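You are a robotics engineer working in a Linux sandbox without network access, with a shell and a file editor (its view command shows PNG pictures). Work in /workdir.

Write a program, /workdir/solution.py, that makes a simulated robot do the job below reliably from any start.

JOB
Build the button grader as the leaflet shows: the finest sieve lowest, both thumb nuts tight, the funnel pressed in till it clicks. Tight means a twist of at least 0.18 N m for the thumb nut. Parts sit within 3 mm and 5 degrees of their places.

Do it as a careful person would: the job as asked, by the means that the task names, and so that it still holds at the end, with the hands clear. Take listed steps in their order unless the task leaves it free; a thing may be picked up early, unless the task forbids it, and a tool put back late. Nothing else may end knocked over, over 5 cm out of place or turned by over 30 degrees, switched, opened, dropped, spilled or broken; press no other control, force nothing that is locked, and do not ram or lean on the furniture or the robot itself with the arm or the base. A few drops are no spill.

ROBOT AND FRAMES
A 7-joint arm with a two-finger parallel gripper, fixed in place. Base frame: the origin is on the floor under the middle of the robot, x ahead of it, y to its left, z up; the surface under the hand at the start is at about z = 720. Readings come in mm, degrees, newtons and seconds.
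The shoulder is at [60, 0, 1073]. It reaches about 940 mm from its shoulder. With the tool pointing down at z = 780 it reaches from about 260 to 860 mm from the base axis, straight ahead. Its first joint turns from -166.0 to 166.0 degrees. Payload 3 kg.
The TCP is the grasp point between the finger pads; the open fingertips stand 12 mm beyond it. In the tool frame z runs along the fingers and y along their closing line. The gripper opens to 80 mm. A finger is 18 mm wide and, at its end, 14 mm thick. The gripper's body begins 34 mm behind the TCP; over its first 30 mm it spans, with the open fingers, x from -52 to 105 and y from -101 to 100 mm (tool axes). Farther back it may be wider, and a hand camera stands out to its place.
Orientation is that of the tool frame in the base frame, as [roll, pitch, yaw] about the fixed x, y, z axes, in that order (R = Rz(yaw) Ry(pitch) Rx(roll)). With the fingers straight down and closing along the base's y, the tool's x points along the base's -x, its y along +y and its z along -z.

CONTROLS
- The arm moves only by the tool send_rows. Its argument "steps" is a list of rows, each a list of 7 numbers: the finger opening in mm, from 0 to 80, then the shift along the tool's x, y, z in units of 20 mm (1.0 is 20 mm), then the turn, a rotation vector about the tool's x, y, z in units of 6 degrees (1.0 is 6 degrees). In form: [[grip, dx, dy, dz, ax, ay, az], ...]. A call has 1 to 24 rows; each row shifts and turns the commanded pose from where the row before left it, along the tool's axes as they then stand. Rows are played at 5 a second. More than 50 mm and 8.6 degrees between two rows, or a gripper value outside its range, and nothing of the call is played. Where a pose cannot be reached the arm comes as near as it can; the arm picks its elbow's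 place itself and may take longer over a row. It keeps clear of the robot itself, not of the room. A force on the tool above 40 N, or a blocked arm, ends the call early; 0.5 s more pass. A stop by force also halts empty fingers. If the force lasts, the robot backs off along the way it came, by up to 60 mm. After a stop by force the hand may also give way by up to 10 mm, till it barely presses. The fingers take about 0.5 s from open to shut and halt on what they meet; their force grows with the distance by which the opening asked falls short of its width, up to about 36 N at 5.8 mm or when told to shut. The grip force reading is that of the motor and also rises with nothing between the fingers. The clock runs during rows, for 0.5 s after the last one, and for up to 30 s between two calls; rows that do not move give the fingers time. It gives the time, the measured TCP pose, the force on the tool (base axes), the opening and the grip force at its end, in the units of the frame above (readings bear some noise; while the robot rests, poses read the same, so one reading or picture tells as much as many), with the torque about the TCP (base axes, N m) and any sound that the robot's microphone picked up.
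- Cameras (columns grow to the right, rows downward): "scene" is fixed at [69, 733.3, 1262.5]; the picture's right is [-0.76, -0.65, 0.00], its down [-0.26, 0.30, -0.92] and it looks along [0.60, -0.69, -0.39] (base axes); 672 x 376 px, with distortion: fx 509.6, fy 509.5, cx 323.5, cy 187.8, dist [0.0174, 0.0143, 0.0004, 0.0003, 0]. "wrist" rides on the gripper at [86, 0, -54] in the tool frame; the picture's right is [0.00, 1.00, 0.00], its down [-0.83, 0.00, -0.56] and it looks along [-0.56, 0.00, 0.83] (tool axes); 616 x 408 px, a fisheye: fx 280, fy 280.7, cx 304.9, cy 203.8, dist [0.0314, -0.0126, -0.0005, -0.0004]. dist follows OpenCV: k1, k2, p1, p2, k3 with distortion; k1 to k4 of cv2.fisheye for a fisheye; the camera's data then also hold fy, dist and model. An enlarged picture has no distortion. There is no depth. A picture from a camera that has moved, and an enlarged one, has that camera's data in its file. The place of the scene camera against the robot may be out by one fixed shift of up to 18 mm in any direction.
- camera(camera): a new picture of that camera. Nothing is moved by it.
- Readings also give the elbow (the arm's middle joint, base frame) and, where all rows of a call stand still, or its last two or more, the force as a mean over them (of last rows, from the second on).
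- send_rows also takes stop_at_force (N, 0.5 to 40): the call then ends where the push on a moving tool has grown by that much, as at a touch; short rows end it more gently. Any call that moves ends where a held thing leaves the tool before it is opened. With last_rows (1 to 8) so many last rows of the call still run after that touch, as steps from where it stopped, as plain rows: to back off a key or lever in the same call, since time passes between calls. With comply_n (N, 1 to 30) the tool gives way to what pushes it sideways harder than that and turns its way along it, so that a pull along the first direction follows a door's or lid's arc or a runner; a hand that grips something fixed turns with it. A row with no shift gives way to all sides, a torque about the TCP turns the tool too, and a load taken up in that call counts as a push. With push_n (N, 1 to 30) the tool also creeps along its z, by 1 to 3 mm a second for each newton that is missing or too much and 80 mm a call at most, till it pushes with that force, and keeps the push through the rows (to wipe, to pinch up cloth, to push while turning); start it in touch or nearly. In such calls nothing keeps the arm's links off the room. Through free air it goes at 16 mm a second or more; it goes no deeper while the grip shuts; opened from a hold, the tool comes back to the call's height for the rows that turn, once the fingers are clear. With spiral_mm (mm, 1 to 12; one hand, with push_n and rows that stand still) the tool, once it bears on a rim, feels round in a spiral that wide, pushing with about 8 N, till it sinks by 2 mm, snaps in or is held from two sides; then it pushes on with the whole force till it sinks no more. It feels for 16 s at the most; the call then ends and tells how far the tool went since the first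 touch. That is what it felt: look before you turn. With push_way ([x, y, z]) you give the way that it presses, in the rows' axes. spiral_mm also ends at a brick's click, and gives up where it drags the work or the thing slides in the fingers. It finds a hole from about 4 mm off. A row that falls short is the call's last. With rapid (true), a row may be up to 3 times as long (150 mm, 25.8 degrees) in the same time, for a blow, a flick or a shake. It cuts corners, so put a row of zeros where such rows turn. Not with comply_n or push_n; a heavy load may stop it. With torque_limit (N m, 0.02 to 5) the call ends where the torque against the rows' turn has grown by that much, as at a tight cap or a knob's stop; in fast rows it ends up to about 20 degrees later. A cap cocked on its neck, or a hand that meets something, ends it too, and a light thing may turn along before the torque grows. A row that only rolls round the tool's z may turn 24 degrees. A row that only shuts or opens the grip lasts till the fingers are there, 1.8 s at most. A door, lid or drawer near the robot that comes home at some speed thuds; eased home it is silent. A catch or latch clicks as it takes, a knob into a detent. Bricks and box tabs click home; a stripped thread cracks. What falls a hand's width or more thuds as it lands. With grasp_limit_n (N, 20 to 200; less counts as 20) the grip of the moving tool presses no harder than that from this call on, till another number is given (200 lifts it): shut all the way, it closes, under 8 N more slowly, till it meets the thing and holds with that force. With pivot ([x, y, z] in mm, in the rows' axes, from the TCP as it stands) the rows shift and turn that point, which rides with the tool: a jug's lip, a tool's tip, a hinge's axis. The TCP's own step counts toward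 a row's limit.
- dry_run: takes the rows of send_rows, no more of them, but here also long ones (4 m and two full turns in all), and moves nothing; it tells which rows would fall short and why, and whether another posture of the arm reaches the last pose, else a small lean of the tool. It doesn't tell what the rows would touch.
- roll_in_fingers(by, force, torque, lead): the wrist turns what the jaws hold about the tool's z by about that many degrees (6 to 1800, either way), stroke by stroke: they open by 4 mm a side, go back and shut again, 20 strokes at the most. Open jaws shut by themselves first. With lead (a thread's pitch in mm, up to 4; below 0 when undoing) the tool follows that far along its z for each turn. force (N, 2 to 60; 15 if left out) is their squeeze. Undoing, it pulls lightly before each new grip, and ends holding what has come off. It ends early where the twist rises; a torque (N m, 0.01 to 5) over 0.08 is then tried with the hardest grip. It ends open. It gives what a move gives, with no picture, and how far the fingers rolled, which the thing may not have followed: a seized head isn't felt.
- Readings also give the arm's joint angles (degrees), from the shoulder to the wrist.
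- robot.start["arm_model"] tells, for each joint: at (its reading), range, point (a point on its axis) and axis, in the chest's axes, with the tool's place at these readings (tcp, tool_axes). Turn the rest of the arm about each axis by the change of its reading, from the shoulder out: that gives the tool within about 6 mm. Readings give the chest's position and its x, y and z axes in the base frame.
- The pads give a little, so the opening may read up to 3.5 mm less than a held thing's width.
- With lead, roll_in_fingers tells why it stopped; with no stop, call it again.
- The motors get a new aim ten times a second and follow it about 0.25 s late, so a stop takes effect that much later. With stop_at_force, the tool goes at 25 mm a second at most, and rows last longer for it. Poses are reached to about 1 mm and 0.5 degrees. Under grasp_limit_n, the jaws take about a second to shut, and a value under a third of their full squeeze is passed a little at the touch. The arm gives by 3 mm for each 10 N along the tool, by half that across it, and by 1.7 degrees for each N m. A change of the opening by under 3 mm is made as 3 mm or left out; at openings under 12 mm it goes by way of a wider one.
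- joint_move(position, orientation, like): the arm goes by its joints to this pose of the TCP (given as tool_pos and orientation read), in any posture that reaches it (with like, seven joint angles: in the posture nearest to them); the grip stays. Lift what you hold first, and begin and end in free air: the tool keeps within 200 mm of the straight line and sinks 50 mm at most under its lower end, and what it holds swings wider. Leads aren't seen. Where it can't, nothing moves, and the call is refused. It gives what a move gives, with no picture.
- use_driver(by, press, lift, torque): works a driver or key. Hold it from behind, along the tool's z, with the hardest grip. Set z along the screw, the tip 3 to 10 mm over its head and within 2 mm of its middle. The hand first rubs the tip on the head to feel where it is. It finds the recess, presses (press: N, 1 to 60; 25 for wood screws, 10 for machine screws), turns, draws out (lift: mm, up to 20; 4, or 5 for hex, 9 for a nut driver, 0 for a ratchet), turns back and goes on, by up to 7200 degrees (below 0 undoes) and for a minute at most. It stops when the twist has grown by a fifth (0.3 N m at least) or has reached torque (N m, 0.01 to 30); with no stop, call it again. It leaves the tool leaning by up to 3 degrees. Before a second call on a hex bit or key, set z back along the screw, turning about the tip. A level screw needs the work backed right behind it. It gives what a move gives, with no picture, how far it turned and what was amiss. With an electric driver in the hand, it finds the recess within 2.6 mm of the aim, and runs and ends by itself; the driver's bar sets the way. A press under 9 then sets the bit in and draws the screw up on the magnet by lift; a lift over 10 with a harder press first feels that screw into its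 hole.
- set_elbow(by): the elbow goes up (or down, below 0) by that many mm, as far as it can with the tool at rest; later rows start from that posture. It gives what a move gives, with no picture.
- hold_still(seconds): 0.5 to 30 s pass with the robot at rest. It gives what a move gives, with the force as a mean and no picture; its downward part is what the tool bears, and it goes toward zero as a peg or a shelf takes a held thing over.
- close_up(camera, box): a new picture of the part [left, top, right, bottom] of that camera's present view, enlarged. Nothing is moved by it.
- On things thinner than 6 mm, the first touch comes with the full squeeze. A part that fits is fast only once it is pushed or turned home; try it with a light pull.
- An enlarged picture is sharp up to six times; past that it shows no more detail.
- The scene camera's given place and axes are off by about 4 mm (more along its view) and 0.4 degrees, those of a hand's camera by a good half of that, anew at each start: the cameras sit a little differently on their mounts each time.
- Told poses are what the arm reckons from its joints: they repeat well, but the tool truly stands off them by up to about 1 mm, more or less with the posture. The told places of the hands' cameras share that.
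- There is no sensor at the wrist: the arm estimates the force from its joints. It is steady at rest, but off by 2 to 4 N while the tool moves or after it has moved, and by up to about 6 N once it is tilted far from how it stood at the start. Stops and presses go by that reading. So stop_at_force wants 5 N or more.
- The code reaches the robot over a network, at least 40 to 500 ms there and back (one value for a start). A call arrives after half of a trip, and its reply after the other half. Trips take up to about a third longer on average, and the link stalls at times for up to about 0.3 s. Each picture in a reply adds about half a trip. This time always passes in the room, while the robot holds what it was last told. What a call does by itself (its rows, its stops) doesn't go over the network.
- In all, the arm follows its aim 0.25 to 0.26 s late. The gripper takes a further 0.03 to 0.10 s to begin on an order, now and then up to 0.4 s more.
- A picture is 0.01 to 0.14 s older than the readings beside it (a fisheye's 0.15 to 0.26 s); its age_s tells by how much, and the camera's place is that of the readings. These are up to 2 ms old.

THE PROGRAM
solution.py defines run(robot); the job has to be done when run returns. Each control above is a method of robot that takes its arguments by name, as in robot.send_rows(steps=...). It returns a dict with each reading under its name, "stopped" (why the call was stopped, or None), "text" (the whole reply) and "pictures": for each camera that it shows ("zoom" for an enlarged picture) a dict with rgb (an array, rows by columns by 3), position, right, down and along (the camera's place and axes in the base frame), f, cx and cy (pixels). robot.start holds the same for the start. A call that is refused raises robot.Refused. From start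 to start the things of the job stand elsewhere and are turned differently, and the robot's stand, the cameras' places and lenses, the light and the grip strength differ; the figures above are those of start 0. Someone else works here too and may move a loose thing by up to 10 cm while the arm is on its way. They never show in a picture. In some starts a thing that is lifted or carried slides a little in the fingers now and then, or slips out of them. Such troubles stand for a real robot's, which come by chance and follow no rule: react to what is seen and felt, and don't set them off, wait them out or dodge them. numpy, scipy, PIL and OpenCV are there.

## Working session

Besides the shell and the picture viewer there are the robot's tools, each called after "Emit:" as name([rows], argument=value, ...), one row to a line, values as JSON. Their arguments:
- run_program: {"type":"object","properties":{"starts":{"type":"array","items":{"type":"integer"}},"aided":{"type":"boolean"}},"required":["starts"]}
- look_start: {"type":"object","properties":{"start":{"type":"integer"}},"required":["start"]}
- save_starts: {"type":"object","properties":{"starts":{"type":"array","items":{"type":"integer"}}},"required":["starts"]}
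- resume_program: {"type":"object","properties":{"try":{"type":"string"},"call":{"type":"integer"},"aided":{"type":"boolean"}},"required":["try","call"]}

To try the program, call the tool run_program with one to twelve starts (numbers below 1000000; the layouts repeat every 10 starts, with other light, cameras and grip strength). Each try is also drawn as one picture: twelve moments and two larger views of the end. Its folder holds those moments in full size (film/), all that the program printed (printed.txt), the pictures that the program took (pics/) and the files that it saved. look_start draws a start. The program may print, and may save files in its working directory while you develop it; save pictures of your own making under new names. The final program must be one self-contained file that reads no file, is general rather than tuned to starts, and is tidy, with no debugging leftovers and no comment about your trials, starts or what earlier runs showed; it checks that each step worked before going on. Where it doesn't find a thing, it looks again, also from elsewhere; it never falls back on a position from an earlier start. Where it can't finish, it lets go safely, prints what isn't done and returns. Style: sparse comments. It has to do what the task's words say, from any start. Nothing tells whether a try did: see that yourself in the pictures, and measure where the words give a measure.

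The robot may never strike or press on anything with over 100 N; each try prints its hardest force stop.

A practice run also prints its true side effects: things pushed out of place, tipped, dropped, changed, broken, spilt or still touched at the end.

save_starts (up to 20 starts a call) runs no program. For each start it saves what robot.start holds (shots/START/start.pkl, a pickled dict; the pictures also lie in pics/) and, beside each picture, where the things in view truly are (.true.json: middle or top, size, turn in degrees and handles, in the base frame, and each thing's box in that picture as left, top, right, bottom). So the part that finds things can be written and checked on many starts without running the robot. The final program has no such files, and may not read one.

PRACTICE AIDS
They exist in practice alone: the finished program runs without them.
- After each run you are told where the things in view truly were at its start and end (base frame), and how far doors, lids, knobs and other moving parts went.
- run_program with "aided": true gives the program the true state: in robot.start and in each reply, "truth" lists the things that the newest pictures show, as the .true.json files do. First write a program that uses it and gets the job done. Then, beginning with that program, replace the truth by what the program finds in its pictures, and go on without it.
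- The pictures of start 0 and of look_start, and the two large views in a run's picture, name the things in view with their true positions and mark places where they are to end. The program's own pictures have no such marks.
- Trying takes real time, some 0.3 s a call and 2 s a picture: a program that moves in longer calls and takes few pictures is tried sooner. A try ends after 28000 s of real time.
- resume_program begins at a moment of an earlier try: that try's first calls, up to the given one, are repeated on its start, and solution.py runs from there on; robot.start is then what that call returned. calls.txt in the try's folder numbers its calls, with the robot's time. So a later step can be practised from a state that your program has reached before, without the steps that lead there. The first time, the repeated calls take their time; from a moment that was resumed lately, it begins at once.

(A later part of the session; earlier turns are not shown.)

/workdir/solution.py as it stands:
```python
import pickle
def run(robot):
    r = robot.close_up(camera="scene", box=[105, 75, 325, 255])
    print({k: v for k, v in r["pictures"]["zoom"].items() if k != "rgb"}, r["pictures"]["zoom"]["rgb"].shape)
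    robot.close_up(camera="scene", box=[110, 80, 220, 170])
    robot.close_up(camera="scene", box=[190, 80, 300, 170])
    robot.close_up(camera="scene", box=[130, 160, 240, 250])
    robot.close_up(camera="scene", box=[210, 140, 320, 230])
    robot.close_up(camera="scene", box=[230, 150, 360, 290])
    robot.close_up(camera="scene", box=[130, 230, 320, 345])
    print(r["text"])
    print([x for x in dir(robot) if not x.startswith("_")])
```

View /workdir/pics/all_wrist.png

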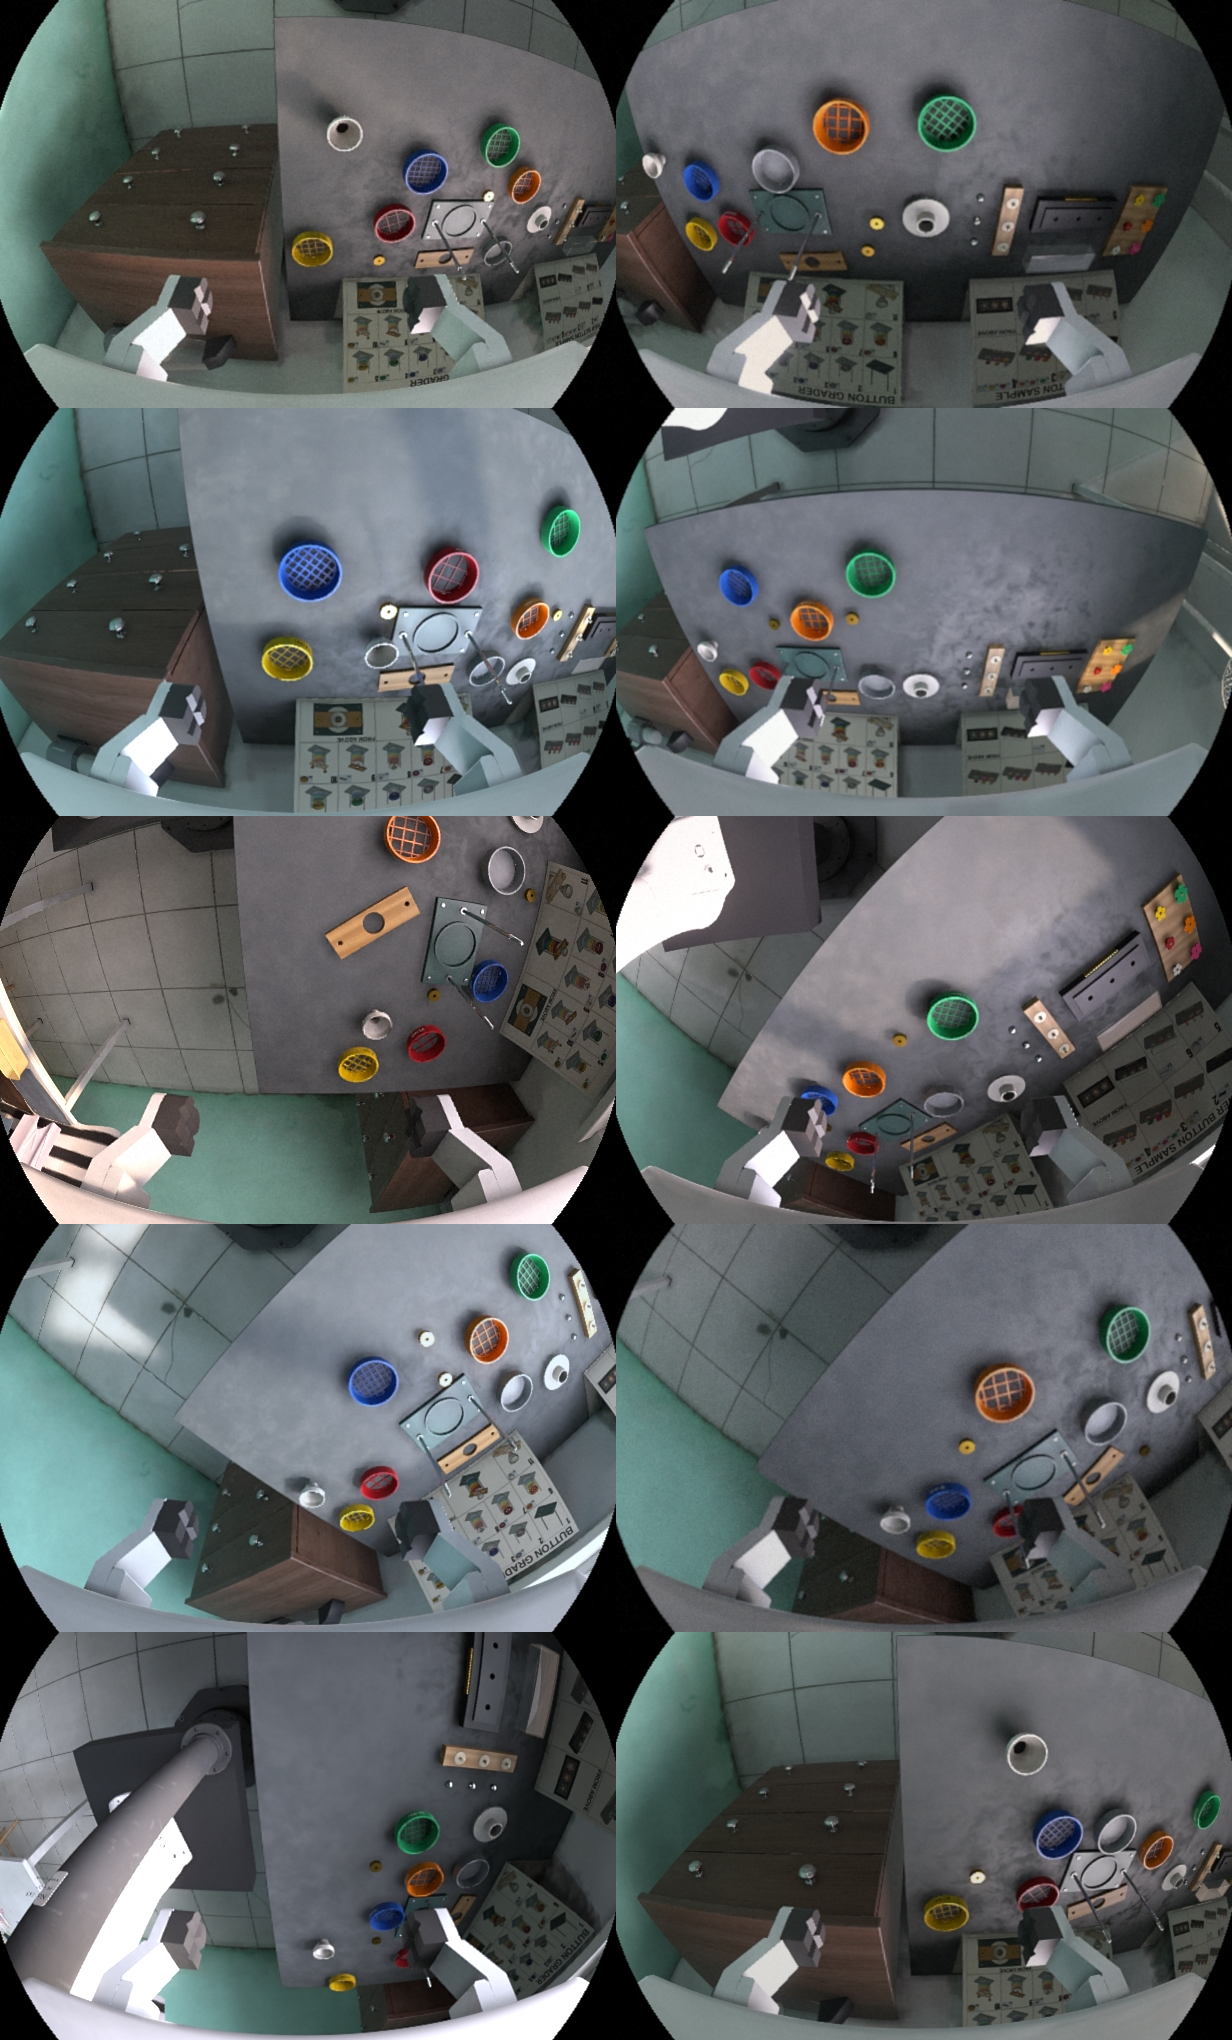

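```bash
mkdir -p /workdir/dev && cd /workdir && cat > dev/kin.py <<'EOF'
import numpy as np, pickle
from scipy.spatial.transform import Rotation as Rot
def poe(am, chest, q):
    R=np.eye(3); t=np.zeros(3); pts=[]
    for a0,p,ax,qq in zip(am['at'],am['point'],am['axis'],q):
        p=np.array(p); ax=np.array(ax)/np.linalg.norm(ax)
        pts.append((R@p+t+chest, R@ax))
        Rj=Rot.from_rotvec(ax*np.radians(qq-a0)).as_matrix()
        t=R@(p-Rj@p)+t; R=R@Rj
    return R@np.array(am['tcp'])+t+chest, R@np.array(am['tool_axes']).T, pts
if __name__=='__main__':
    np.set_printoptions(precision=2,suppress=True)
    for s in (0,3,8):
        d=pickle.load(open(f'shots/{s}/start.pkl','rb'))
        p,R,pts=poe(d['arm_model'],np.array(d['chest position']),np.zeros(7))
        print(p,R.tolist().__repr__()[:0]); print(R)
        for a in pts: print(a)
EOF
python3 dev/kin.py
```

```text
[ -28.28    0.08 1980.16] 
[[ 1. -0. -0.]
 [ 0.  1.  0.]
 [ 0. -0.  1.]]
(array([  59.8,    0.1, 1073.1]), array([0., 0., 1.]))
(array([  59.8,    0.1, 1073.1]), array([0., 1., 0.]))
(array([  59.81,    0.08, 1389.12]), array([ 0., -0.,  1.]))
(array([ 142.29,    0.14, 1389.13]), array([-0.,  1.,  0.]))
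(array([  59.77,    0.11, 1773.15]), array([-0., -0.,  1.]))
(array([  59.77,    0.11, 1773.15]), array([-0.,  1.,  0.]))
(array([ -28.23,    0.07, 1880.16]), array([-0.,  0.,  1.]))
[ -28.2    -0.12 1979.91] 
[[ 1. -0.  0.]
 [ 0.  1. -0.]
 [-0.  0.  1.]]
(array([  59.8,   -0.1, 1072.9]), array([0., 0., 1.]))
(array([  59.8,   -0.1, 1072.9]), array([0., 1., 0.]))
(array([  59.76,   -0.07, 1388.95]), array([-0.,  0.,  1.]))
(array([ 142.29,   -0.09, 1388.92]), array([0., 1., 0.]))
(array([  59.84,   -0.08, 1772.93]), array([ 0., -0.,  1.]))
(array([  59.84,   -0.08, 1772.93]), array([-0.,  1., -0.]))
(array([ -28.21,   -0.12, 1879.91]), array([ 0., -0.,  1.]))
[ -28.1     0.32 1980.03] 
[[ 1.  0. -0.]
 [-0.  1.  0.]
 [ 0. -0.  1.]]
(array([  60. ,    0.1, 1073. ]), array([0., 0., 1.]))
(array([  60. ,    0.1, 1073. ]), array([0., 1., 0.]))
(array([  59.97,    0.14, 1388.98]), array([-0., -0.,  1.]))
(array([ 142.41,    0.09, 1388.99]), array([ 0.,  1., -0.]))
(array([  59.88,    0.17, 1773.02]), array([0., 0., 1.]))
(array([  59.88,    0.17, 1773.02]), array([ 0.,  1., -0.]))
(array([ -28.09,    0.23, 1880.03]), array([-0.,  0.,  1.]))
```

```bash
cd /workdir && cat > dev/lib0.py <<'EOF'
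import pickle
import numpy as np
from scipy.spatial.transform import Rotation as Rot

def rpy(o): return Rot.from_euler('xyz', o, degrees=True).as_matrix()
def down(yaw, tilt=0.0):
    return rpy([180, 0, yaw]) @ Rot.from_euler('y', tilt, degrees=True).as_matrix()

class Arm:
    def __init__(s, robot):
        s.r = robot; s.last = robot.start; s.grip = float(min(80, robot.start['gripper_width'])); s.n = 0
    @property
    def p(s): return np.array(s.last['tool_pos'], float)
    @property
    def R(s): return rpy(s.last['orientation'])
    def rows(s, p, R, grip, v=40., w=8.):
        p0, R0 = s.p, s.R
        rv = Rot.from_matrix(R0.T @ R).as_rotvec(degrees=True)
        n = int(max(1, np.ceil(np.linalg.norm(p - p0) / v), np.ceil(np.linalg.norm(rv) / w)))
        out = []
        for i in range(n):
            Ri = R0 @ Rot.from_rotvec(rv * i / n, degrees=True).as_matrix()
            out.append([grip, *(Ri.T @ (p - p0) / n / 20), *(rv / n / 6)])
        return [[float(x) for x in r] for r in out]
    def go(s, p, R=None, grip=None, v=40., w=8., **kw):
        p = np.array(p, float); R = s.R if R is None else R
        if grip is not None: s.grip = grip
        rows = s.rows(p, R, s.grip, v, w)
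        for i in range(0, len(rows), 24):
            s.last = s.r.send_rows(steps=rows[i:i + 24], **kw)
            if s.last['stopped']: break
        print('go', p.round(1), 'err', (s.p - p).round(2), 'rot', Rot.from_matrix(s.R @ R.T).as_rotvec(degrees=True).round(2), 'F', s.last['ft_force'], 'w', s.last['gripper_width'], s.last['gripper_force'], 'q', s.last['joint angles'], s.last['stopped'], 't', s.last['clock'])
        return s.last
    def save(s, name, r):
        d = {k: v for k, v in r.items()}
        d.setdefault('tool_pos', s.last['tool_pos']); d.setdefault('orientation', s.last['orientation'])
        pickle.dump(d, open(f'{name}.pkl', 'wb'))
    def pic(s, name):
        r = s.r.camera(camera='wrist'); s.save(name, r); return r['pictures']['wrist']
    def zoom(s, name, pic, P, size):
        import cv2
        M = np.array([pic['right'], pic['down'], pic['along']])
        c = M @ (np.array(P) - pic['position'])
        th = np.arctan2(np.hypot(*c[:2]), c[2]); k = pic['dist']
        td = th * (1 + k[0] * th**2 + k[1] * th**4 + k[2] * th**6 + k[3] * th**8)
        u = c[:2] / np.hypot(*c[:2]) * td * [pic['f'], pic['fy']] + [pic['cx'], pic['cy']]
        h = size / np.linalg.norm(c) * pic['f'] / 2
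        box = [u[0] - h * 1.5, u[1] - h, u[0] + h * 1.5, u[1] + h]
        box = [int(np.clip(b, 0, m)) for b, m in zip(box, [616, 408, 616, 408])]
        r = s.r.close_up(camera='wrist', box=box); s.save(name, r)
        z = r['pictures']['zoom']
        print(name, box, z['rgb'].shape, z['f'], z['cx'], z['cy'], z['along'], pic['along'])
        return z
EOF
cat dev/lib0.py > solution.py && cat >> solution.py <<'EOF'

def run(robot):
    a = Arm(robot)
    a.go([650, 80, 1050], down(180))
    print(a.last['text']); print(a.last.keys(), a.last.get('pictures', {}).keys())
    a.go(a.p, down(180))
    pic = a.pic('v0')
    a.zoom('base0', pic, [705, 80, 730], 200)
    a.go([650, 80, 1000], down(90))
    pic = a.pic('v1')
    a.zoom('base1', pic, [705, 80, 730], 200)
    a.go([650, 80, 1000], down(180))
    a.go([700, 80, 1000], down(270))
    pic = a.pic('v2')
    a.zoom('base2', pic, [705, 80, 730], 200)
    a.go([600, 80, 1000], down(180))
    a.go([500, -185, 1000], down(180))
    a.go([530, -185, 850], down(180))
    pic = a.pic('v3')
    a.zoom('fun0', pic, [486, -185, 741], 80)
    a.go([420, -185, 850], down(180, -25))
    pic = a.pic('v4')
    a.zoom('fun1', pic, [486, -185, 741], 80)
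    a.go([500, -15, 850], down(180, -25))
    pic = a.pic('v5')
    a.zoom('blue', pic, [566, -15, 734], 110)
    a.go([500, 0, 1000], down(180))
    a.go([700, 393, 1000], down(180))
    a.go([700, 393, 850], down(180))
    pic = a.pic('v6')
    a.zoom('lid', pic, [700, 393, 737], 110)
    a.go([600, 393, 1000], down(180))
    for nm, b in [('s1', [430, 195, 500, 245]), ('s2', [320, 265, 410, 325])]:
        a.save(nm, robot.close_up(camera='scene', box=b))
EOF
```

```text
(no output)
```

Emit:
run_program(starts=[0], aided=true)

```text
start 0: the program ran to its end; ended at 42 s after 30 calls; force stops 0; side effects: none; picture: runs/003_start0/film.png
truly, at the start (base frame, mm): catch pan middle [799.0, 272.0, 734.0], turned -90.0 degrees; blue sieve middle [566.0, -15.0, 734.0], turned 178.0 degrees; green sieve middle [498.0, 150.0, 734.0], turned -178.0 degrees; yellow sieve middle [765.0, -236.0, 734.0], turned 99.0 degrees; orange sieve middle [589.0, 264.0, 734.0], turned -88.0 degrees; red sieve middle [693.0, -58.0, 734.0], turned -159.0 degrees; sieve lid middle [700.0, 393.0, 737.0], turned 105.0 degrees; clamp bar middle [820.0, 114.0, 725.0], turned -89.0 degrees; thumb nut middle [811.0, -72.0, 727.0], turned -84.0 degrees; thumb nut middle [625.0, 168.0, 727.0], turned 87.0 degrees; funnel middle [486.0, -185.0, 741.0], turned 29.0 degrees
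truly, at the end (base frame, mm): catch pan middle [799.0, 272.0, 734.0], turned -90.0 degrees; blue sieve middle [566.0, -15.0, 734.0], turned 178.0 degrees; green sieve middle [498.0, 150.0, 734.0], turned -178.0 degrees; yellow sieve middle [765.0, -236.0, 734.0], turned 99.0 degrees; orange sieve middle [589.0, 264.0, 734.0], turned -88.0 degrees; red sieve middle [693.0, -58.0, 734.0], turned -159.0 degrees; sieve lid middle [700.0, 393.0, 737.0], turned 105.0 degrees; clamp bar middle [820.0, 114.0, 725.0], turned -89.0 degrees; thumb nut middle [811.0, -72.0, 727.0], turned -84.0 degrees; thumb nut middle [625.0, 168.0, 727.0], turned 87.0 degrees; funnel middle [486.0, -185.0, 741.0], turned 29.0 degrees; button centre middle [660.0, 495.0, 725.0], turned -90.0 degrees; button back middle [660.0, 555.0, 744.0], turned -90.0 degrees; button centre middle [715.0, 495.0, 725.0], turned -90.0 degrees; button back middle [715.0, 555.0, 744.0], turned -90.0 degrees; parts rail middle [715.0, 555.0, 729.0], turned 0.0 degrees
650.   80. 1000.] err [ 0.1 -0.4  0.7] rot [-0.4  0.  -0.2] F [1.6, -0.4, 0.6] w 79.9 0.0 q [10.5, 12.2, -2.9, 113.4, 0.3, 54.5, 97.7] None t 8.1
base1 [227, 24, 474, 188] (616, 616, 3) 542.1 178.2 555.2 [ 0.0016 -0.5685 -0.8227] [ 0.0011 -0.5685 -0.8227]
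go [ 650.   80. 1000.] err [ 0.3 -0.6 -0.9] rot [ 0.2 -0.3  0.4] F [0.8, -0.1, -0.7] w 79.9 0.1 q [2.8, 12.2, 5.1, 113.8, -1.2, 53.7, 8.1] None t 12.3
go [ 700.   80. 1000.] err [ 0.3 -0.2  0.5] rot [ 0.   0.4 -0.1] F [-0.5, 0.4, -1.4] w 79.9 0.1 q [-5.6, 21.3, 14.3, 100.9, -6.0, 59.0, -79.0] None t 15.5
base2 [174, 25, 424, 192] (616, 616, 3) 556.1 324.7 540.9 [-0.0018  0.5612 -0.8277] [-0.0023  0.5613 -0.8277]
go [ 600.   80. 1000.] err [-0.8 -0.4 -1. ] rot [ 0.1 -0.3 -0.2] F [0.4, -1.1, -1.3] w 79.9 0.0 q [1.3, 4.2, 7.2, 124.6, -0.6, 50.9, 9.0] None t 19.6
go [ 500. -185. 1000.] err [0.6 0.  0.3] rot [0.1 0.  0.3] F [0.7, -0.1, -0.7] w 79.9 0.0 q [-13.4, -6.6, -9.3, 137.4, -1.3, 49.1, -22.1] None t 22.1
go [ 530. -185.  850.] err [ 0.6 -0.6  0. ] rot [-0.1  0.1  0.1] F [1.6, 0.1, -0.4] w 79.9 0.1 q [-13.2, 15.5, -7.9, 136.3, 4.1, 28.5, -24.5] None t 23.7
fun0 [207, 38, 406, 171] (616, 616, 3) 736.9 302.5 607.5 [ 0.562  -0.0012 -0.8271] [ 0.5618 -0.0012 -0.8272]
go [ 420. -185.  850.] err [-0.5  0.8  0.5] rot [-0.18  0.1  -0.18] F [0.9, -0.2, -0.3] w 79.9 0.0 q [-43.3, 5.4, 24.3, 152.7, 102.6, 5.7, -120.9] None t 26.5
fun1 [223, 123, 385, 231] (616, 616, 3) 1010.3 311.5 410.7 [ 0.8573 -0.0044 -0.5146] [ 0.8573 -0.0052 -0.5147]
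go [500. -15. 850.] err [0.6 1.  0.8] rot [ 0.   0.1 -0.1] F [0.6, -0.8, -0.7] w 79.9 0.0 q [0.2, 14.1, 4.8, 135.8, 149.5, -6.2, -145.7] None t 29.1
blue [195, 95, 413, 241] (616, 616, 3) 716.9 310.6 411.1 [ 8.59e-01  4.00e-04 -5.12e-01] [ 0.8588 -0.     -0.5124]
go [ 500.    0. 1000.] err [-1.1 -1.2 -0.4] rot [ 0.3 -0.2 -0.1] F [1.2, -0.1, -0.7] w 79.9 0.2 q [104.9, 42.0, -109.0, 141.5, 45.3, 63.5, -34.0] None t 33.9
go [ 700.  393. 1000.] err [-1.4  0.3 -0.1] rot [-0.   0.   0.1] F [1.0, 0.4, 0.3] w 79.9 0.1 q [66.2, 59.6, -64.2, 64.3, 51.4, 83.1, 11.3] None t 37.1
go [700. 393. 850.] err [0.1 0.5 0.1] rot [0.  0.  0.2] F [1.2, -0.5, 0.1] w 79.9 0.1 q [66.0, 69.5, -58.4, 69.0, 57.7, 70.6, 8.4] None t 38.6
lid [182, 86, 427, 250] (616, 616, 3) 623.0 308.9 400.6 [ 5.633e-01  5.000e-04 -8.263e-01] [ 5.632e-01  6.000e-04 -8.263e-01]
go [ 600.  393. 1000.] err [ 0.1  0.5 -0.2] rot [ 0.2 -0.2  0.1] F [0.5, 1.3, -0.2] w 79.9 0.1 q [89.6, 51.4, -73.4, 92.3, 50.8, 75.4, 8.2] None t 41.3
```

```bash
cd /workdir && head -c 2500 runs/003_start0/printed.txt; ls runs/003_start0 runs/003_start0/pics; cat > dev/mont.py <<'EOF'
import sys, cv2, numpy as np, pickle
def load(f):
    if f.endswith('.pkl'):
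        d=pickle.load(open(f,'rb')); p=d['pictures'] if 'pictures' in d else {'a':d}
        return np.ascontiguousarray(list(p.values())[-1]['rgb'][...,::-1])
    return cv2.imread(f)
def mont(ims,cols,out,scale=1.0):
    h=max(i.shape[0] for i in ims); w=max(i.shape[1] for i in ims)
    rows=(len(ims)+cols-1)//cols
    M=np.zeros((rows*h,cols*w,3),np.uint8)
    for k,i in enumerate(ims):
        if i.ndim==2: i=cv2.cvtColor(i,cv2.COLOR_GRAY2BGR)
        M[k//cols*h:k//cols*h+i.shape[0],k%cols*w:k%cols*w+i.shape[1]]=i
    if scale!=1: M=cv2.resize(M,None,fx=scale,fy=scale,interpolation=cv2.INTER_AREA)
    cv2.imwrite(out,M)
if __name__=='__main__':
    mont([load(f) for f in sys.argv[3:]],int(sys.argv[1]),'/workdir/pics/m.png',float(sys.argv[2]))
EOF
cd runs/003_start0; D=$(dirname $(find . -name base0.pkl)); python3 ../../dev/mont.py 2 1 $D/base0.pkl $D/base1.pkl $D/fun0.pkl $D/fun1.pkl $D/blue.pkl $D/lid.pkl
```

```text
go [ 650.   80. 1050.] err [ 0.1  0.  -0.5] rot [ 0.   0.1 -0.3] F [-0.1, -0.5, -0.3] w 79.9 0.2 q [3.9, 9.3, 4.0, 109.8, -0.7, 61.0, 8.5] None t 2.9
clock: 2.9
tool_pos: [650.1, 80.0, 1049.5]
orientation: [180.0, -0.1, 179.7]
ft_force: [-0.1, -0.5, -0.3]
wrist_torque: [0.26, 0.2, -0.02]
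gripper_width: 79.9
gripper_force: 0.2
joint angles: [3.9, 9.3, 4.0, 109.8, -0.7, 61.0, 8.5]
elbow: [192.0, 15.0, 1371.0]
joints allow a turn about the tool's z of: [110.0, -220.0]
chest position: [-0.3, -0.0, 1073.1]
chest axes: [[1.0, 0.0001, 0.0001], [-0.0001, 1.0, 0.0001], [-0.0001, -0.0001, 1.0]]
dict_keys(['stopped', 'text', 'clock', 'tool_pos', 'orientation', 'ft_force', 'wrist_torque', 'gripper_width', 'gripper_force', 'joint angles', 'elbow', "joints allow a turn about the tool's z of", 'chest position', 'chest axes', 'truth', 'pictures']) dict_keys([])
go [ 650.1   80.  1049.5] err [-0.1  0.   0.2] rot [0.1 0.  0.2] F [-0.1, -0.5, -0.7] w 79.9 0.1 q [3.8, 9.2, 4.0, 109.9, -0.6, 60.9, 7.9] None t 3.9
base0 [200, 66, 410, 206] (616, 616, 3) 723.5 307.5 506.5 [ 0.5618  0.003  -0.8272] [ 0.5619  0.003  -0.8272]
go [ 650.   80. 1000.] err [ 0.1 -0.4  0.7] rot [-0.4  0.  -0.2] F [1.6, -0.4, 0.6] w 79.9 0.0 q [10.5, 12.2, -2.9, 113.4, 0.3, 54.5, 97.7] None t 8.1
base1 [227, 24, 474, 188] (616, 616, 3) 542.1 178.2 555.2 [ 0.0016 -0.5685 -0.8227] [ 0.0011 -0.5685 -0.8227]
go [ 650.   80. 1000.] err [ 0.3 -0.6 -0.9] rot [ 0.2 -0.3  0.4] F [0.8, -0.1, -0.7] w 79.9 0.1 q [2.8, 12.2, 5.1, 113.8, -1.2, 53.7, 8.1] None t 12.3
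go [ 700.   80. 1000.] err [ 0.3 -0.2  0.5] rot [ 0.   0.4 -0.1] F [-0.5, 0.4, -1.4] w 79.9 0.1 q [-5.6, 21.3, 14.3, 100.9, -6.0, 59.0, -79.0] None t 15.5
base2 [174, 25, 424, 192] (616, 616, 3) 556.1 324.7 540.9 [-0.0018  0.5612 -0.8277] [-0.0023  0.5613 -0.8277]
go [ 600.   80. 1000.] err [-0.8 -0.4 -1. ] rot [ 0.1 -0.3 -0.2] F [0.4, -1.1, -1.3] w 79.9 0.0 q [1.3, 4.2, 7.2, 124.6, -0.6, 50.9, 9.0] None t 19.6
go [ 500. -185. 1000.] err [0.6 0.  0.3] rot [0.1 0.  0.3] F [0.7, -0.1, -0.7] w 79.9 0.0 q [-13.4, -6.6, -9.3, 137.4, -1.3, 49.1, -22.1] None t 22.1
go [ 530. -185.  850.] err [ 0.6 -0.6  0. ] rot [-0.1  0.1  0.1] F [1.6, 0.1, -0.4] w 79.9 0.1 q [-13.2, 15.5, -7.9, 136.3, 4.1, 28.5, -24.5] None t 23.7
fun0 [207, 38, 406, 171] (616, 616, 3) 736.9 302.5 607.5 [ 0.562  -0.0012 -0.8271] [ 0.5618 -0.0012 -0.8272]
go [ 420. -185.  850.] err [-0.5  0.8  0.5] rot [-0.18  0.1  -0.18] F [0.9, -0.2, -0.3] w 79.9 0.0 q [-43.3, 5.4, 24.3, 152.7, 102.6, 5.7, -12runs/003_start0:
base0.pkl
base1.pkl
base2.pkl
blue.pkl
calls.txt
film
film.png
fun0.pkl
fun1.pkl
lid.pkl
pics
printed.txt
s1.pkl
s2.pkl
solution.py
v0.pkl
v1.pkl
v2.pkl
v3.pkl
v4.pkl
v5.pkl
v6.pkl

runs/003_start0/pics:
000_scene.json
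000_scene.png
000_wrist.json
000_wrist.png
003_wrist.json
003_wrist.png
004_zoom.json
004_zoom.png
007_wrist.json
007_wrist.png
008_zoom.json
008_zoom.png
012_wrist.json
012_wrist.png
013_zoom.json
013_zoom.png
018_wrist.json
018_wrist.png
019_zoom.json
019_zoom.png
021_wrist.json
021_wrist.png
022_zoom.json
022_zoom.png
025_wrist.json
025_wrist.png
026_zoom.json
026_zoom.png
031_wrist.json
031_wrist.png
033_zoom.json
033_zoom.png
035_zoom.json
035_zoom.png
036_zoom.json
036_zoom.png
```

View /workdir/pics/m.png

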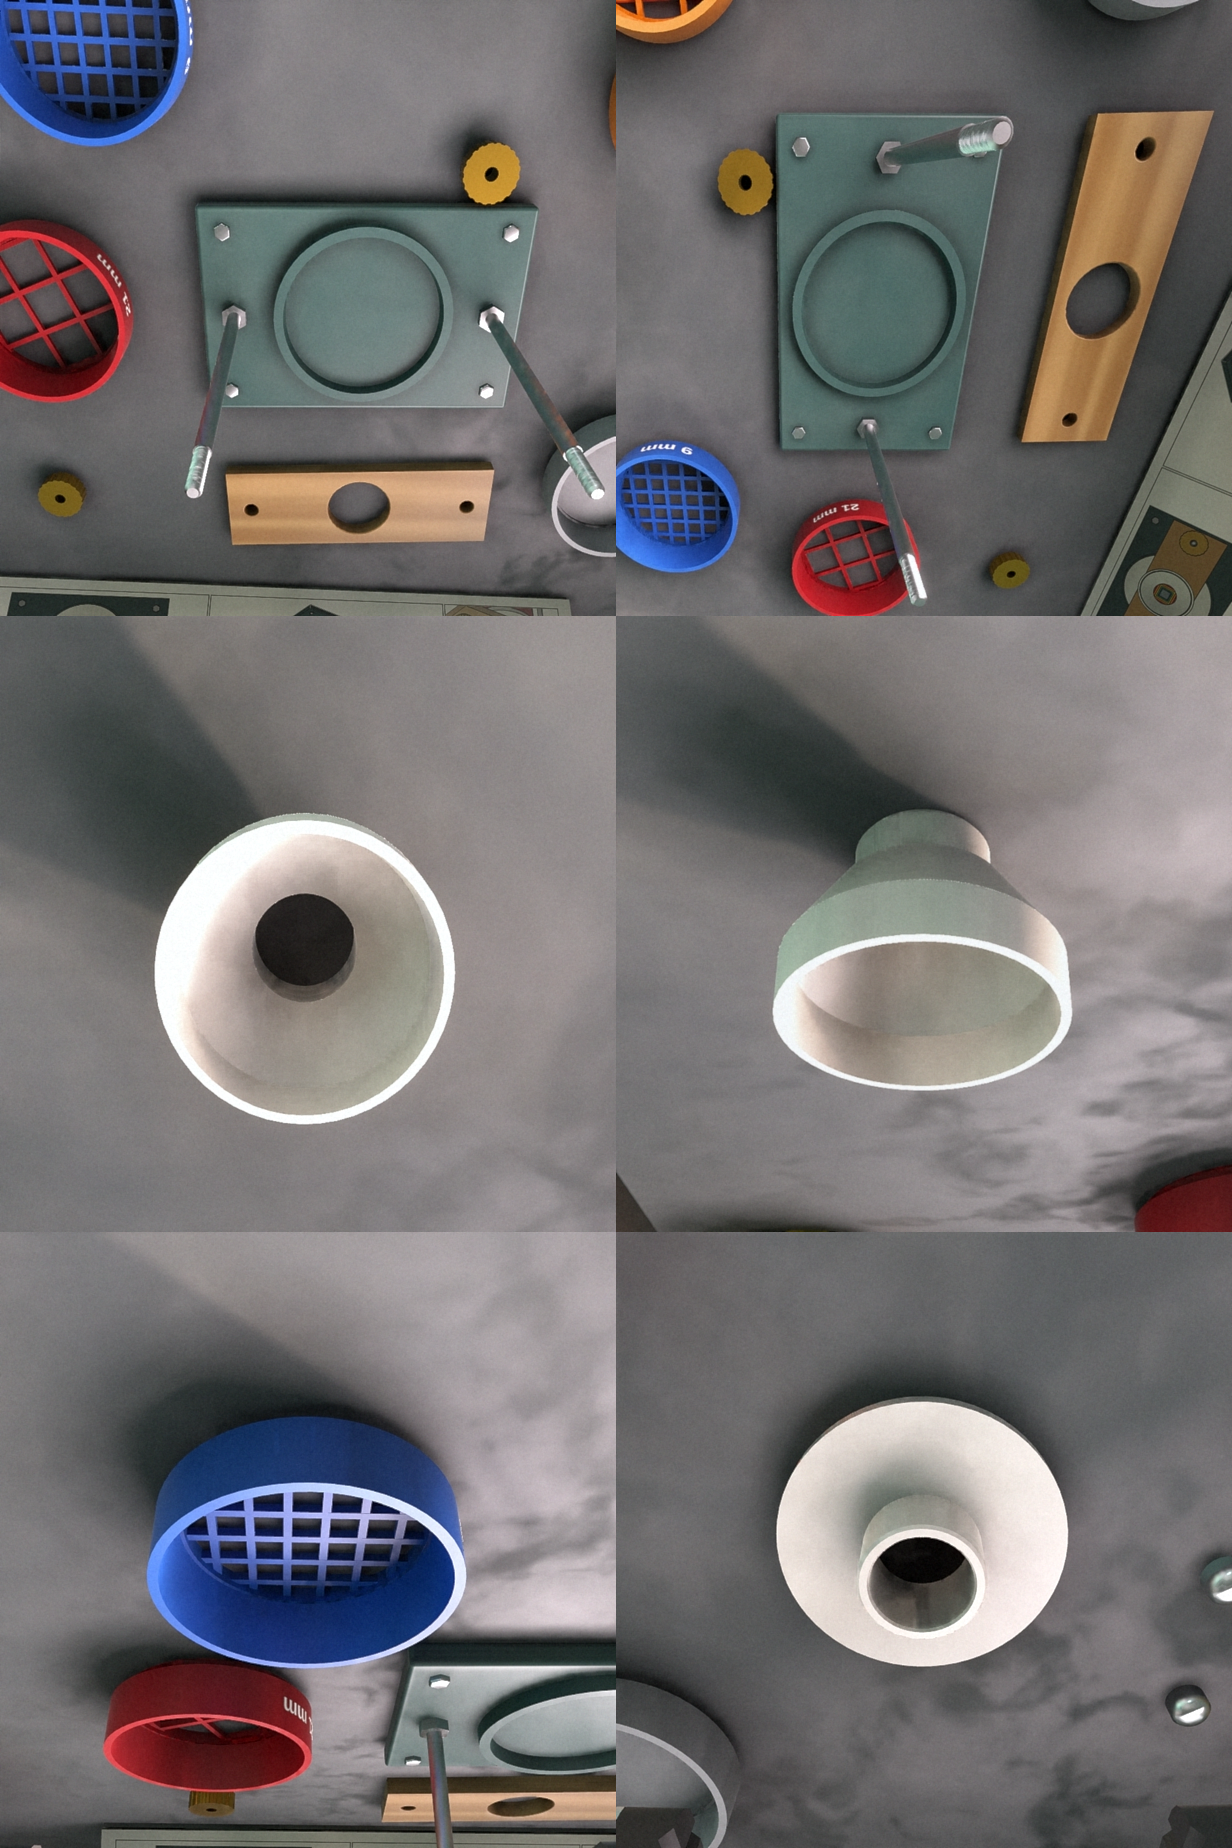

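```bash
cd /workdir && cat > dev/cam0.py <<'EOF'
import numpy as np, pickle, cv2
from scipy.ndimage import map_coordinates
from scipy.optimize import least_squares
np.set_printoptions(precision=2,suppress=True,linewidth=150)
class Cam:
    def __init__(s,p):
        if isinstance(p,str):
            d=pickle.load(open(p,'rb')); s.d=d; p=list(d['pictures'].values())[-1]
        s.rgb=p['rgb']; s.o=np.array(p['position'],float)
        M=np.array([p['right'],p['down'],p['along']],float); u,_,v=np.linalg.svd(M); s.M=u@v
        s.f=np.array([p['f'],p.get('fy',p['f'])]); s.c=np.array([p['cx'],p['cy']]); s.model=p.get('model'); s.k=p.get('dist')
    def proj(s,P):
        c=(np.asarray(P,float)-s.o)@s.M.T
        if s.model=='fisheye':
            r=np.hypot(c[...,0],c[...,1])+1e-9; t=np.arctan2(r,c[...,2]); k=s.k
            d=t*(1+k[0]*t**2+k[1]*t**4+k[2]*t**6+k[3]*t**8)
            return c[...,:2]*(d/r)[...,None]*s.f+s.c
        x=c[...,:2]/c[...,2:]
        if s.model=='radial':
            r2=(x**2).sum(-1,keepdims=True); x=x*(1+s.k[0]*r2+s.k[1]*r2**2)
        return x*s.f+s.c
    def ray(s,u):
        x=(np.asarray(u,float)-s.c)/s.f
        if s.model=='fisheye':
            d=np.linalg.norm(x,axis=-1)+1e-9; t=d.copy(); k=s.k
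            for _ in range(8): t=d/(1+k[0]*t**2+k[1]*t**4+k[2]*t**6+k[3]*t**8)
            v=np.concatenate([x*(np.sin(t)/d)[...,None],np.cos(t)[...,None]],-1)
        else:
            v=np.concatenate([x,np.ones(x.shape[:-1]+(1,))],-1); v/=np.linalg.norm(v,axis=-1,keepdims=True)
        return v@s.M
    def atz(s,u,z):
        v=s.ray(u); return s.o+v*((z-s.o[2])/v[...,2])[...,None]
def tri(obs):
    A=np.zeros((3,3)); b=np.zeros(3)
    for c,u in obs:
        v=c.ray(u); Q=np.eye(3)-np.outer(v,v); A+=Q; b+=Q@c.o
    P=np.linalg.solve(A,b); return P,[c.proj(P)-u for c,u in obs]
def circ(c,r,a0=0,a1=360,n=90):
    a=np.radians(np.linspace(a0,a1,n)); return np.array(c)+r*np.stack([np.cos(a),np.sin(a),0*a],1)
def draw(c,curves,sc=2):
    im=cv2.resize(np.ascontiguousarray(c.rgb[...,::-1]),None,fx=sc,fy=sc,interpolation=cv2.INTER_CUBIC)
    for P in curves:
        for u in (c.proj(P)+.5)*sc-.5:
            if np.all(np.abs(u)<1e4): cv2.circle(im,(int(u[0]*16),int(u[1]*16)),12,(255,0,255),-1,cv2.LINE_AA,4)
    return im
EOF
python3 - <<'EOF'
import sys; sys.path.insert(0,'/workdir/dev')
from cam0 import *
D='/workdir/runs/003_start0/'
b0,b1=Cam(D+'base0.pkl'),Cam(D+'base1.pkl')
for n,u0,u1 in [('tipL',(193,493),(305,600)),('tipR',(598,493),(386,132)),('bolt',(511,232),(183,146)),('bolt',(222,232),(183,432)),('bolt',(233,391),(320,433)),('nut',(491,174),(129,182)),('nut',(60,498),(395,574)),('barhole',(251,509),(454,419)),('barhole',(466,507),(528,148)),('corner',(535,208),(164,117)),('corner',(199,207),(168,448)),('corner',(503,406),(386,117))]:
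    P,e=tri([(b0,np.array(u0,float)),(b1,np.array(u1,float))]); print(n,P,np.array(e).ravel())
for t in b0.d['truth']: print(t)
EOF
```

```text
tipL [695.67  41.6  904.18] [-0.43  0.95 -0.75 -0.64]
tipR [694.53 174.28 905.95] [-2.23  2.26 -3.16 -3.59]
bolt [652.19 178.66 736.53] [-0.95  0.84 -0.84 -1.07]
bolt [653.14  37.26 735.38] [-0.71  1.04 -0.74 -0.65]
bolt [736.76  38.41 739.08] [-0.78  1.37 -1.09 -0.9 ]
nut [626.11 164.8  737.12] [-1.24  1.12 -1.08 -1.26]
nut [808.6  -70.58 737.39] [-0.26  0.63 -0.47 -0.36]
barhole [819.9   44.78 732.45] [-0.43  0.94 -0.88 -0.62]
barhole [815.08 177.93 735.72] [-0.1   0.15 -0.18 -0.16]
corner [642.91 190.17 729.28] [-1.87  1.59 -1.63 -2.12]
corner [643.01  25.91 732.23] [-1.73  2.67 -1.82 -1.54]
corner [744.63 188.97 739.02] [-0.2   0.21 -0.23 -0.28]
{'name': 'catch pan', 'centre': [799.0, 272.0, 734.0], 'size': [90.0, 90.0, 28.0], 'yaw': -90.0, 'tilt': 0, 'foot_top_z': [720.0, 748.0]}
{'name': 'blue sieve', 'centre': [566.0, -15.0, 734.0], 'size': [90.0, 90.0, 28.0], 'yaw': 178.0, 'tilt': 0, 'foot_top_z': [720.0, 748.0]}
{'name': 'green sieve', 'centre': [498.0, 150.0, 734.0], 'size': [90.0, 90.0, 28.0], 'yaw': -178.0, 'tilt': 0, 'foot_top_z': [720.0, 748.0]}
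{'name': 'yellow sieve', 'centre': [765.0, -236.0, 734.0], 'size': [90.0, 90.0, 28.0], 'yaw': 99.0, 'tilt': 0, 'foot_top_z': [720.0, 748.0]}
{'name': 'orange sieve', 'centre': [589.0, 264.0, 734.0], 'size': [90.0, 90.0, 28.0], 'yaw': -88.0, 'tilt': 0, 'foot_top_z': [720.0, 748.0]}
{'name': 'red sieve', 'centre': [693.0, -58.0, 734.0], 'size': [90.0, 90.0, 28.0], 'yaw': -159.0, 'tilt': 0, 'foot_top_z': [720.0, 748.0]}
{'name': 'sieve lid', 'centre': [700.0, 393.0, 737.0], 'size': [90.0, 90.0, 34.0], 'yaw': 105.0, 'tilt': 0, 'foot_top_z': [720.0, 754.0]}
{'name': 'clamp bar', 'centre': [820.0, 114.0, 725.0], 'size': [164.0, 54.0, 10.0], 'yaw': -89.0, 'tilt': 0, 'foot_top_z': [720.0, 730.0]}
{'name': 'thumb nut', 'centre': [811.0, -72.0, 727.0], 'size': [27.0, 26.0, 14.0], 'yaw': -84.0, 'tilt': 0, 'foot_top_z': [720.0, 734.0]}
{'name': 'thumb nut', 'centre': [625.0, 168.0, 727.0], 'size': [27.0, 26.0, 14.0], 'yaw': 87.0, 'tilt': 0, 'foot_top_z': [720.0, 734.0]}
{'name': 'funnel', 'centre': [486.0, -185.0, 741.0], 'size': [58.0, 58.0, 43.0], 'yaw': 29.0, 'tilt': 0, 'foot_top_z': [720.0, 763.0]}
{'name': 'leaflet', 'centre': [986.0, 50.0, 853.0], 'size': [420.0, 193.0, 265.0], 'yaw': -93.0, 'tilt': 0, 'foot_top_z': [720.0, 985.0]}
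```

```bash
cd /workdir && cat dev/lib0.py > solution.py && cat >> solution.py <<'EOF'

def scene_zoom(a, name, P, size):
    pic = a.r.start['pictures']['scene']
    M = np.array([pic['right'], pic['down'], pic['along']])
    c = M @ (np.array(P) - pic['position'])
    u = c[:2] / c[2] * pic['f'] + [pic['cx'], pic['cy']]
    h = size / c[2] * pic['f'] / 2
    a.save(name, a.r.close_up(camera='scene', box=[int(u[0] - h * 1.7), int(u[1] - h), int(u[0] + h * 1.7), int(u[1] + h)]))

def run(robot):
    a = Arm(robot)
    B = np.array([695, 108, 735.])
    k = 0
    for yaw, off, z in [(180, 30, 960), (180, -40, 1040), (135, 0, 960), (90, 30, 960), (90, -40, 1000), (135, 0, 1040), (180, 0, 960), (225, 0, 960), (270, 30, 960), (270, -40, 1000), (315, 0, 960), (360, 0, 960)]:
        d = np.array([np.cos(np.radians(yaw)), np.sin(np.radians(yaw)), 0])
        a.go([*(B + d * off)[:2], z], down(yaw))
        robot.hold_still(seconds=0.5)
        pic = a.pic(f'v{k}')
        a.zoom(f'b{k}', pic, B + [0, 0, 40], 190)
        k += 1
    a.go([650, 50, 1000], down(270))
    a.go([566, -15, 1000], down(180))
    # wall grip on the blue sieve, -y side
    a.go([566, -15 - 43, 860], down(180), grip=30)
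    robot.hold_still(seconds=0.5)
    pic = a.pic('p0'); a.zoom('blue0', pic, [566, -15, 748], 90)
    a.go([566, -15 - 43, 770], down(180))
    a.go([566, -15 - 43, 745], down(180), stop_at_force=8)
    pic = a.pic('p1'); a.zoom('blue1', pic, [566, -15, 748], 90)
    a.go(a.p, grip=0)
    pic = a.pic('p2'); a.zoom('blue2', pic, [566, -15, 748], 90)
    a.go([566, -15 - 43, 900], down(180))
    pic = a.pic('p3'); a.zoom('blue3', pic, [566, -15, 903], 90)
    a.go([450, 100, 1150], down(180))
    a.go([400, 350, 1150], down(140))
    print(a.last['truth'])
    scene_zoom(a, 's0', a.p + [0, 0, 20], 130)
    scene_zoom(a, 's1', a.p + [0, 0, 30], 260)
    a.go([400, 350, 1150], down(230))
    scene_zoom(a, 's2', a.p + [0, 0, 20], 130)
    scene_zoom(a, 's3', a.p + [0, 0, 30], 260)
    a.go([400, 350, 1100], down(140, 40))
    scene_zoom(a, 's4', a.p + [0, 0, 20], 130)
    a.go([400, 350, 1100], down(180))
    a.go([566, -15 - 43, 900], down(180))
    a.go([566, -15 - 43, 755], down(180))
    a.go([566, -15 - 43, 740], down(180), stop_at_force=6)
    a.go(a.p, grip=30)
    a.go([566, -15 - 43, 900], down(180))
EOF
```

```text
(no output)
```

Emit:
run_program(starts=[0], aided=true)

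```text
start 0: the program crashed; ended at 74 s after 68 calls; force stops 0; side effects: gr blue is still touched; picture: runs/004_start0/film.png
truly, at the start (base frame, mm): catch pan middle [799.0, 272.0, 734.0], turned -90.0 degrees; blue sieve middle [566.0, -15.0, 734.0], turned 178.0 degrees; green sieve middle [498.0, 150.0, 734.0], turned -178.0 degrees; yellow sieve middle [765.0, -236.0, 734.0], turned 99.0 degrees; orange sieve middle [589.0, 264.0, 734.0], turned -88.0 degrees; red sieve middle [693.0, -58.0, 734.0], turned -159.0 degrees; sieve lid middle [700.0, 393.0, 737.0], turned 105.0 degrees; clamp bar middle [820.0, 114.0, 725.0], turned -89.0 degrees; thumb nut middle [811.0, -72.0, 727.0], turned -84.0 degrees; thumb nut middle [625.0, 168.0, 727.0], turned 87.0 degrees; funnel middle [486.0, -185.0, 741.0], turned 29.0 degrees
truly, at the end (base frame, mm): catch pan middle [799.0, 272.0, 734.0], turned -90.0 degrees; blue sieve middle [426.0, 383.0, 1136.0], turned 139.0 degrees; green sieve middle [498.0, 150.0, 734.0], turned -178.0 degrees; yellow sieve middle [765.0, -236.0, 734.0], turned 99.0 degrees; orange sieve middle [589.0, 264.0, 734.0], turned -88.0 degrees; red sieve middle [693.0, -58.0, 734.0], turned -159.0 degrees; sieve lid middle [700.0, 393.0, 737.0], turned 105.0 degrees; clamp bar middle [820.0, 114.0, 725.0], turned -89.0 degrees; thumb nut middle [811.0, -72.0, 727.0], turned -84.0 degrees; thumb nut middle [625.0, 168.0, 727.0], turned 87.0 degrees; funnel middle [486.0, -185.0, 741.0], turned 29.0 degrees
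, 45.4, 120.7, 14.0, 73.4, 74.6] None t 72.7
[{'name': 'catch pan', 'centre': [799.0, 272.0, 734.0], 'size': [90.0, 90.0, 28.0], 'yaw': -90.0, 'tilt': 0, 'foot_top_z': [720.0, 748.0]}, {'name': 'blue sieve', 'centre': [426.0, 383.0, 1136.0], 'size': [90.0, 90.0, 28.0], 'yaw': 139.0, 'tilt': 3, 'foot_top_z': [1120.0, 1152.0]}, {'name': 'green sieve', 'centre': [498.0, 150.0, 734.0], 'size': [90.0, 90.0, 28.0], 'yaw': -178.0, 'tilt': 0, 'foot_top_z': [720.0, 748.0]}, {'name': 'yellow sieve', 'centre': [765.0, -236.0, 734.0], 'size': [90.0, 90.0, 28.0], 'yaw': 99.0, 'tilt': 0, 'foot_top_z': [720.0, 748.0]}, {'name': 'orange sieve', 'centre': [589.0, 264.0, 734.0], 'size': [90.0, 90.0, 28.0], 'yaw': -88.0, 'tilt': 0, 'foot_top_z': [720.0, 748.0]}, {'name': 'red sieve', 'centre': [693.0, -58.0, 734.0], 'size': [90.0, 90.0, 28.0], 'yaw': -159.0, 'tilt': 0, 'foot_top_z': [720.0, 748.0]}, {'name': 'sieve lid', 'centre': [700.0, 393.0, 737.0], 'size': [90.0, 90.0, 34.0], 'yaw': 105.0, 'tilt': 0, 'foot_top_z': [720.0, 754.0]}, {'name': 'clamp bar', 'centre': [820.0, 114.0, 725.0], 'size': [164.0, 54.0, 10.0], 'yaw': -89.0, 'tilt': 0, 'foot_top_z': [720.0, 730.0]}, {'name': 'thumb nut', 'centre': [811.0, -72.0, 727.0], 'size': [27.0, 26.0, 14.0], 'yaw': -84.0, 'tilt': 0, 'foot_top_z': [720.0, 734.0]}, {'name': 'thumb nut', 'centre': [625.0, 168.0, 727.0], 'size': [27.0, 26.0, 14.0], 'yaw': 87.0, 'tilt': 0, 'foot_top_z': [720.0, 734.0]}, {'name': 'funnel', 'centre': [486.0, -185.0, 741.0], 'size': [58.0, 58.0, 43.0], 'yaw': 29.0, 'tilt': 0, 'foot_top_z': [720.0, 763.0]}]
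Traceback (most recent call last):
  File "solution.py", line 91, in run
    scene_zoom(a, 's1', a.p + [0, 0, 30], 260)
    ~~~~~~~~~~^^^^^^^^^^^^^^^^^^^^^^^^^^^^^^^^
  File "solution.py", line 61, in scene_zoom
    a.save(name, a.r.close_up(camera='scene', box=[int(u[0] - h * 1.7), int(u[1] - h), int(u[0] + h * 1.7), int(u[1] + h)]))
                 ~~~~~~~~~~~~^^^^^^^^^^^^^^^^^^^^^^^^^^^^^^^^^^^^^^^^^^^^^^^^^^^^^^^^^^^^^^^^^^^^^^^^^^^^^^^^^^^^^^^^^^^^^^
Refused: -72 is not a number from 0 to 376
```

```bash
cd /workdir/runs/004_start0; grep '^go' printed.txt | cut -c1-200 | tail -12; python3 ../../dev/mont.py 2 1 p2.pkl s0.pkl blue1.pkl blue3.pkl
```

```text
go [ 695.  148. 1000.] err [ 0.5 -0.2  0.1] rot [ 0.1 -0.   0. ] F [1.1, -1.9, 1.3] w 79.9 0.1 q [-1.2, 22.5, 16.2, 99.6, -7.1, 59.0, -72.5] None t 38.9
go [695. 108. 960.] err [ 0.2 -0.3 -0.2] rot [-0.07 -0.07  0.3 ] F [1.3, 1.4, 0.6] w 79.9 0.1 q [-9.6, 24.5, 21.4, 103.8, -10.9, 53.7, -118.8] None t 43.1
go [695. 108. 960.] err [-0.3 -0.1 -0.2] rot [-0.1 -0.2 -0.3] F [0.8, -0.4, -0.7] w 79.9 0.0 q [-15.7, 25.6, 28.3, 103.8, -14.8, 54.0, -160.7] None t 47.2
go [ 650.   50. 1000.] err [-0.5  0.1  0.3] rot [ 0.   0.1 -0.1] F [0.9, 1.0, -2.2] w 79.9 0.1 q [-11.2, 12.2, 16.9, 114.2, -4.3, 54.3, -82.1] None t 52.5
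go [ 566.  -15. 1000.] err [ 0.7 -0.4  0.5] rot [-0.  -0.3 -0.1] F [0.3, 0.2, -0.4] w 79.9 0.1 q [-11.5, -2.0, 9.7, 132.2, 0.5, 49.5, -2.0] None t 55.7
go [566. -58. 860.] err [-0.4  0.2  0. ] rot [-0.   0.4  0.2] F [-0.3, 0.4, -0.7] w 29.5 0.0 q [-13.4, 14.5, 6.6, 135.5, -3.2, 30.4, -4.4] None t 57.2
go [566. -58. 770.] err [ 0.2 -0.1 -0.4] rot [-0.1 -0.1  0.1] F [1.7, 0.4, -1.4] w 29.5 0.0 q [-11.5, 27.9, 4.1, 133.5, -6.2, 18.7, -2.2] None t 60.8
go [566. -58. 745.] err [-0.5  0.4 -0.1] rot [-0.1 -0.1  0.2] F [1.0, -0.6, 0.6] w 29.5 0.0 q [-10.9, 31.8, 3.4, 132.4, -6.7, 15.9, -1.7] None t 62.6
go [565.5 -57.6 744.9] err [ 0.1 -0.3  0.8] rot [ 0.3 -0.1 -0.1] F [1.0, -1.1, 2.3] w 5.4 36.4 q [-11.4, 31.7, 3.8, 132.4, -6.4, 16.0, -2.0] None t 64.7
go [566. -58. 900.] err [-0.3  0.1 -0.2] rot [ 0.   0.3 -0.3] F [0.9, -1.1, -0.7] w 5.2 35.9 q [-13.2, 9.3, 6.6, 135.2, -1.9, 35.9, -4.8] None t 67.2
go [ 450.  100. 1150.] err [ 0.1  0.3 -0.2] rot [-0.1 -0.2  0.3] F [0.6, 0.0, -1.3] w 5.2 35.9 q [-4.7, -29.6, 16.1, 135.2, 8.1, 73.4, 6.8] None t 70.5
go [ 400.  350. 1150.] err [ 0.6  0.6 -0.3] rot [-0.01  0.14 -0.1 ] F [0.5, 0.5, -0.8] w 5.2 36.1 q [-5.1, -18.9, 45.4, 120.7, 14.0, 73.4, 74.6] None t 72.7
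```

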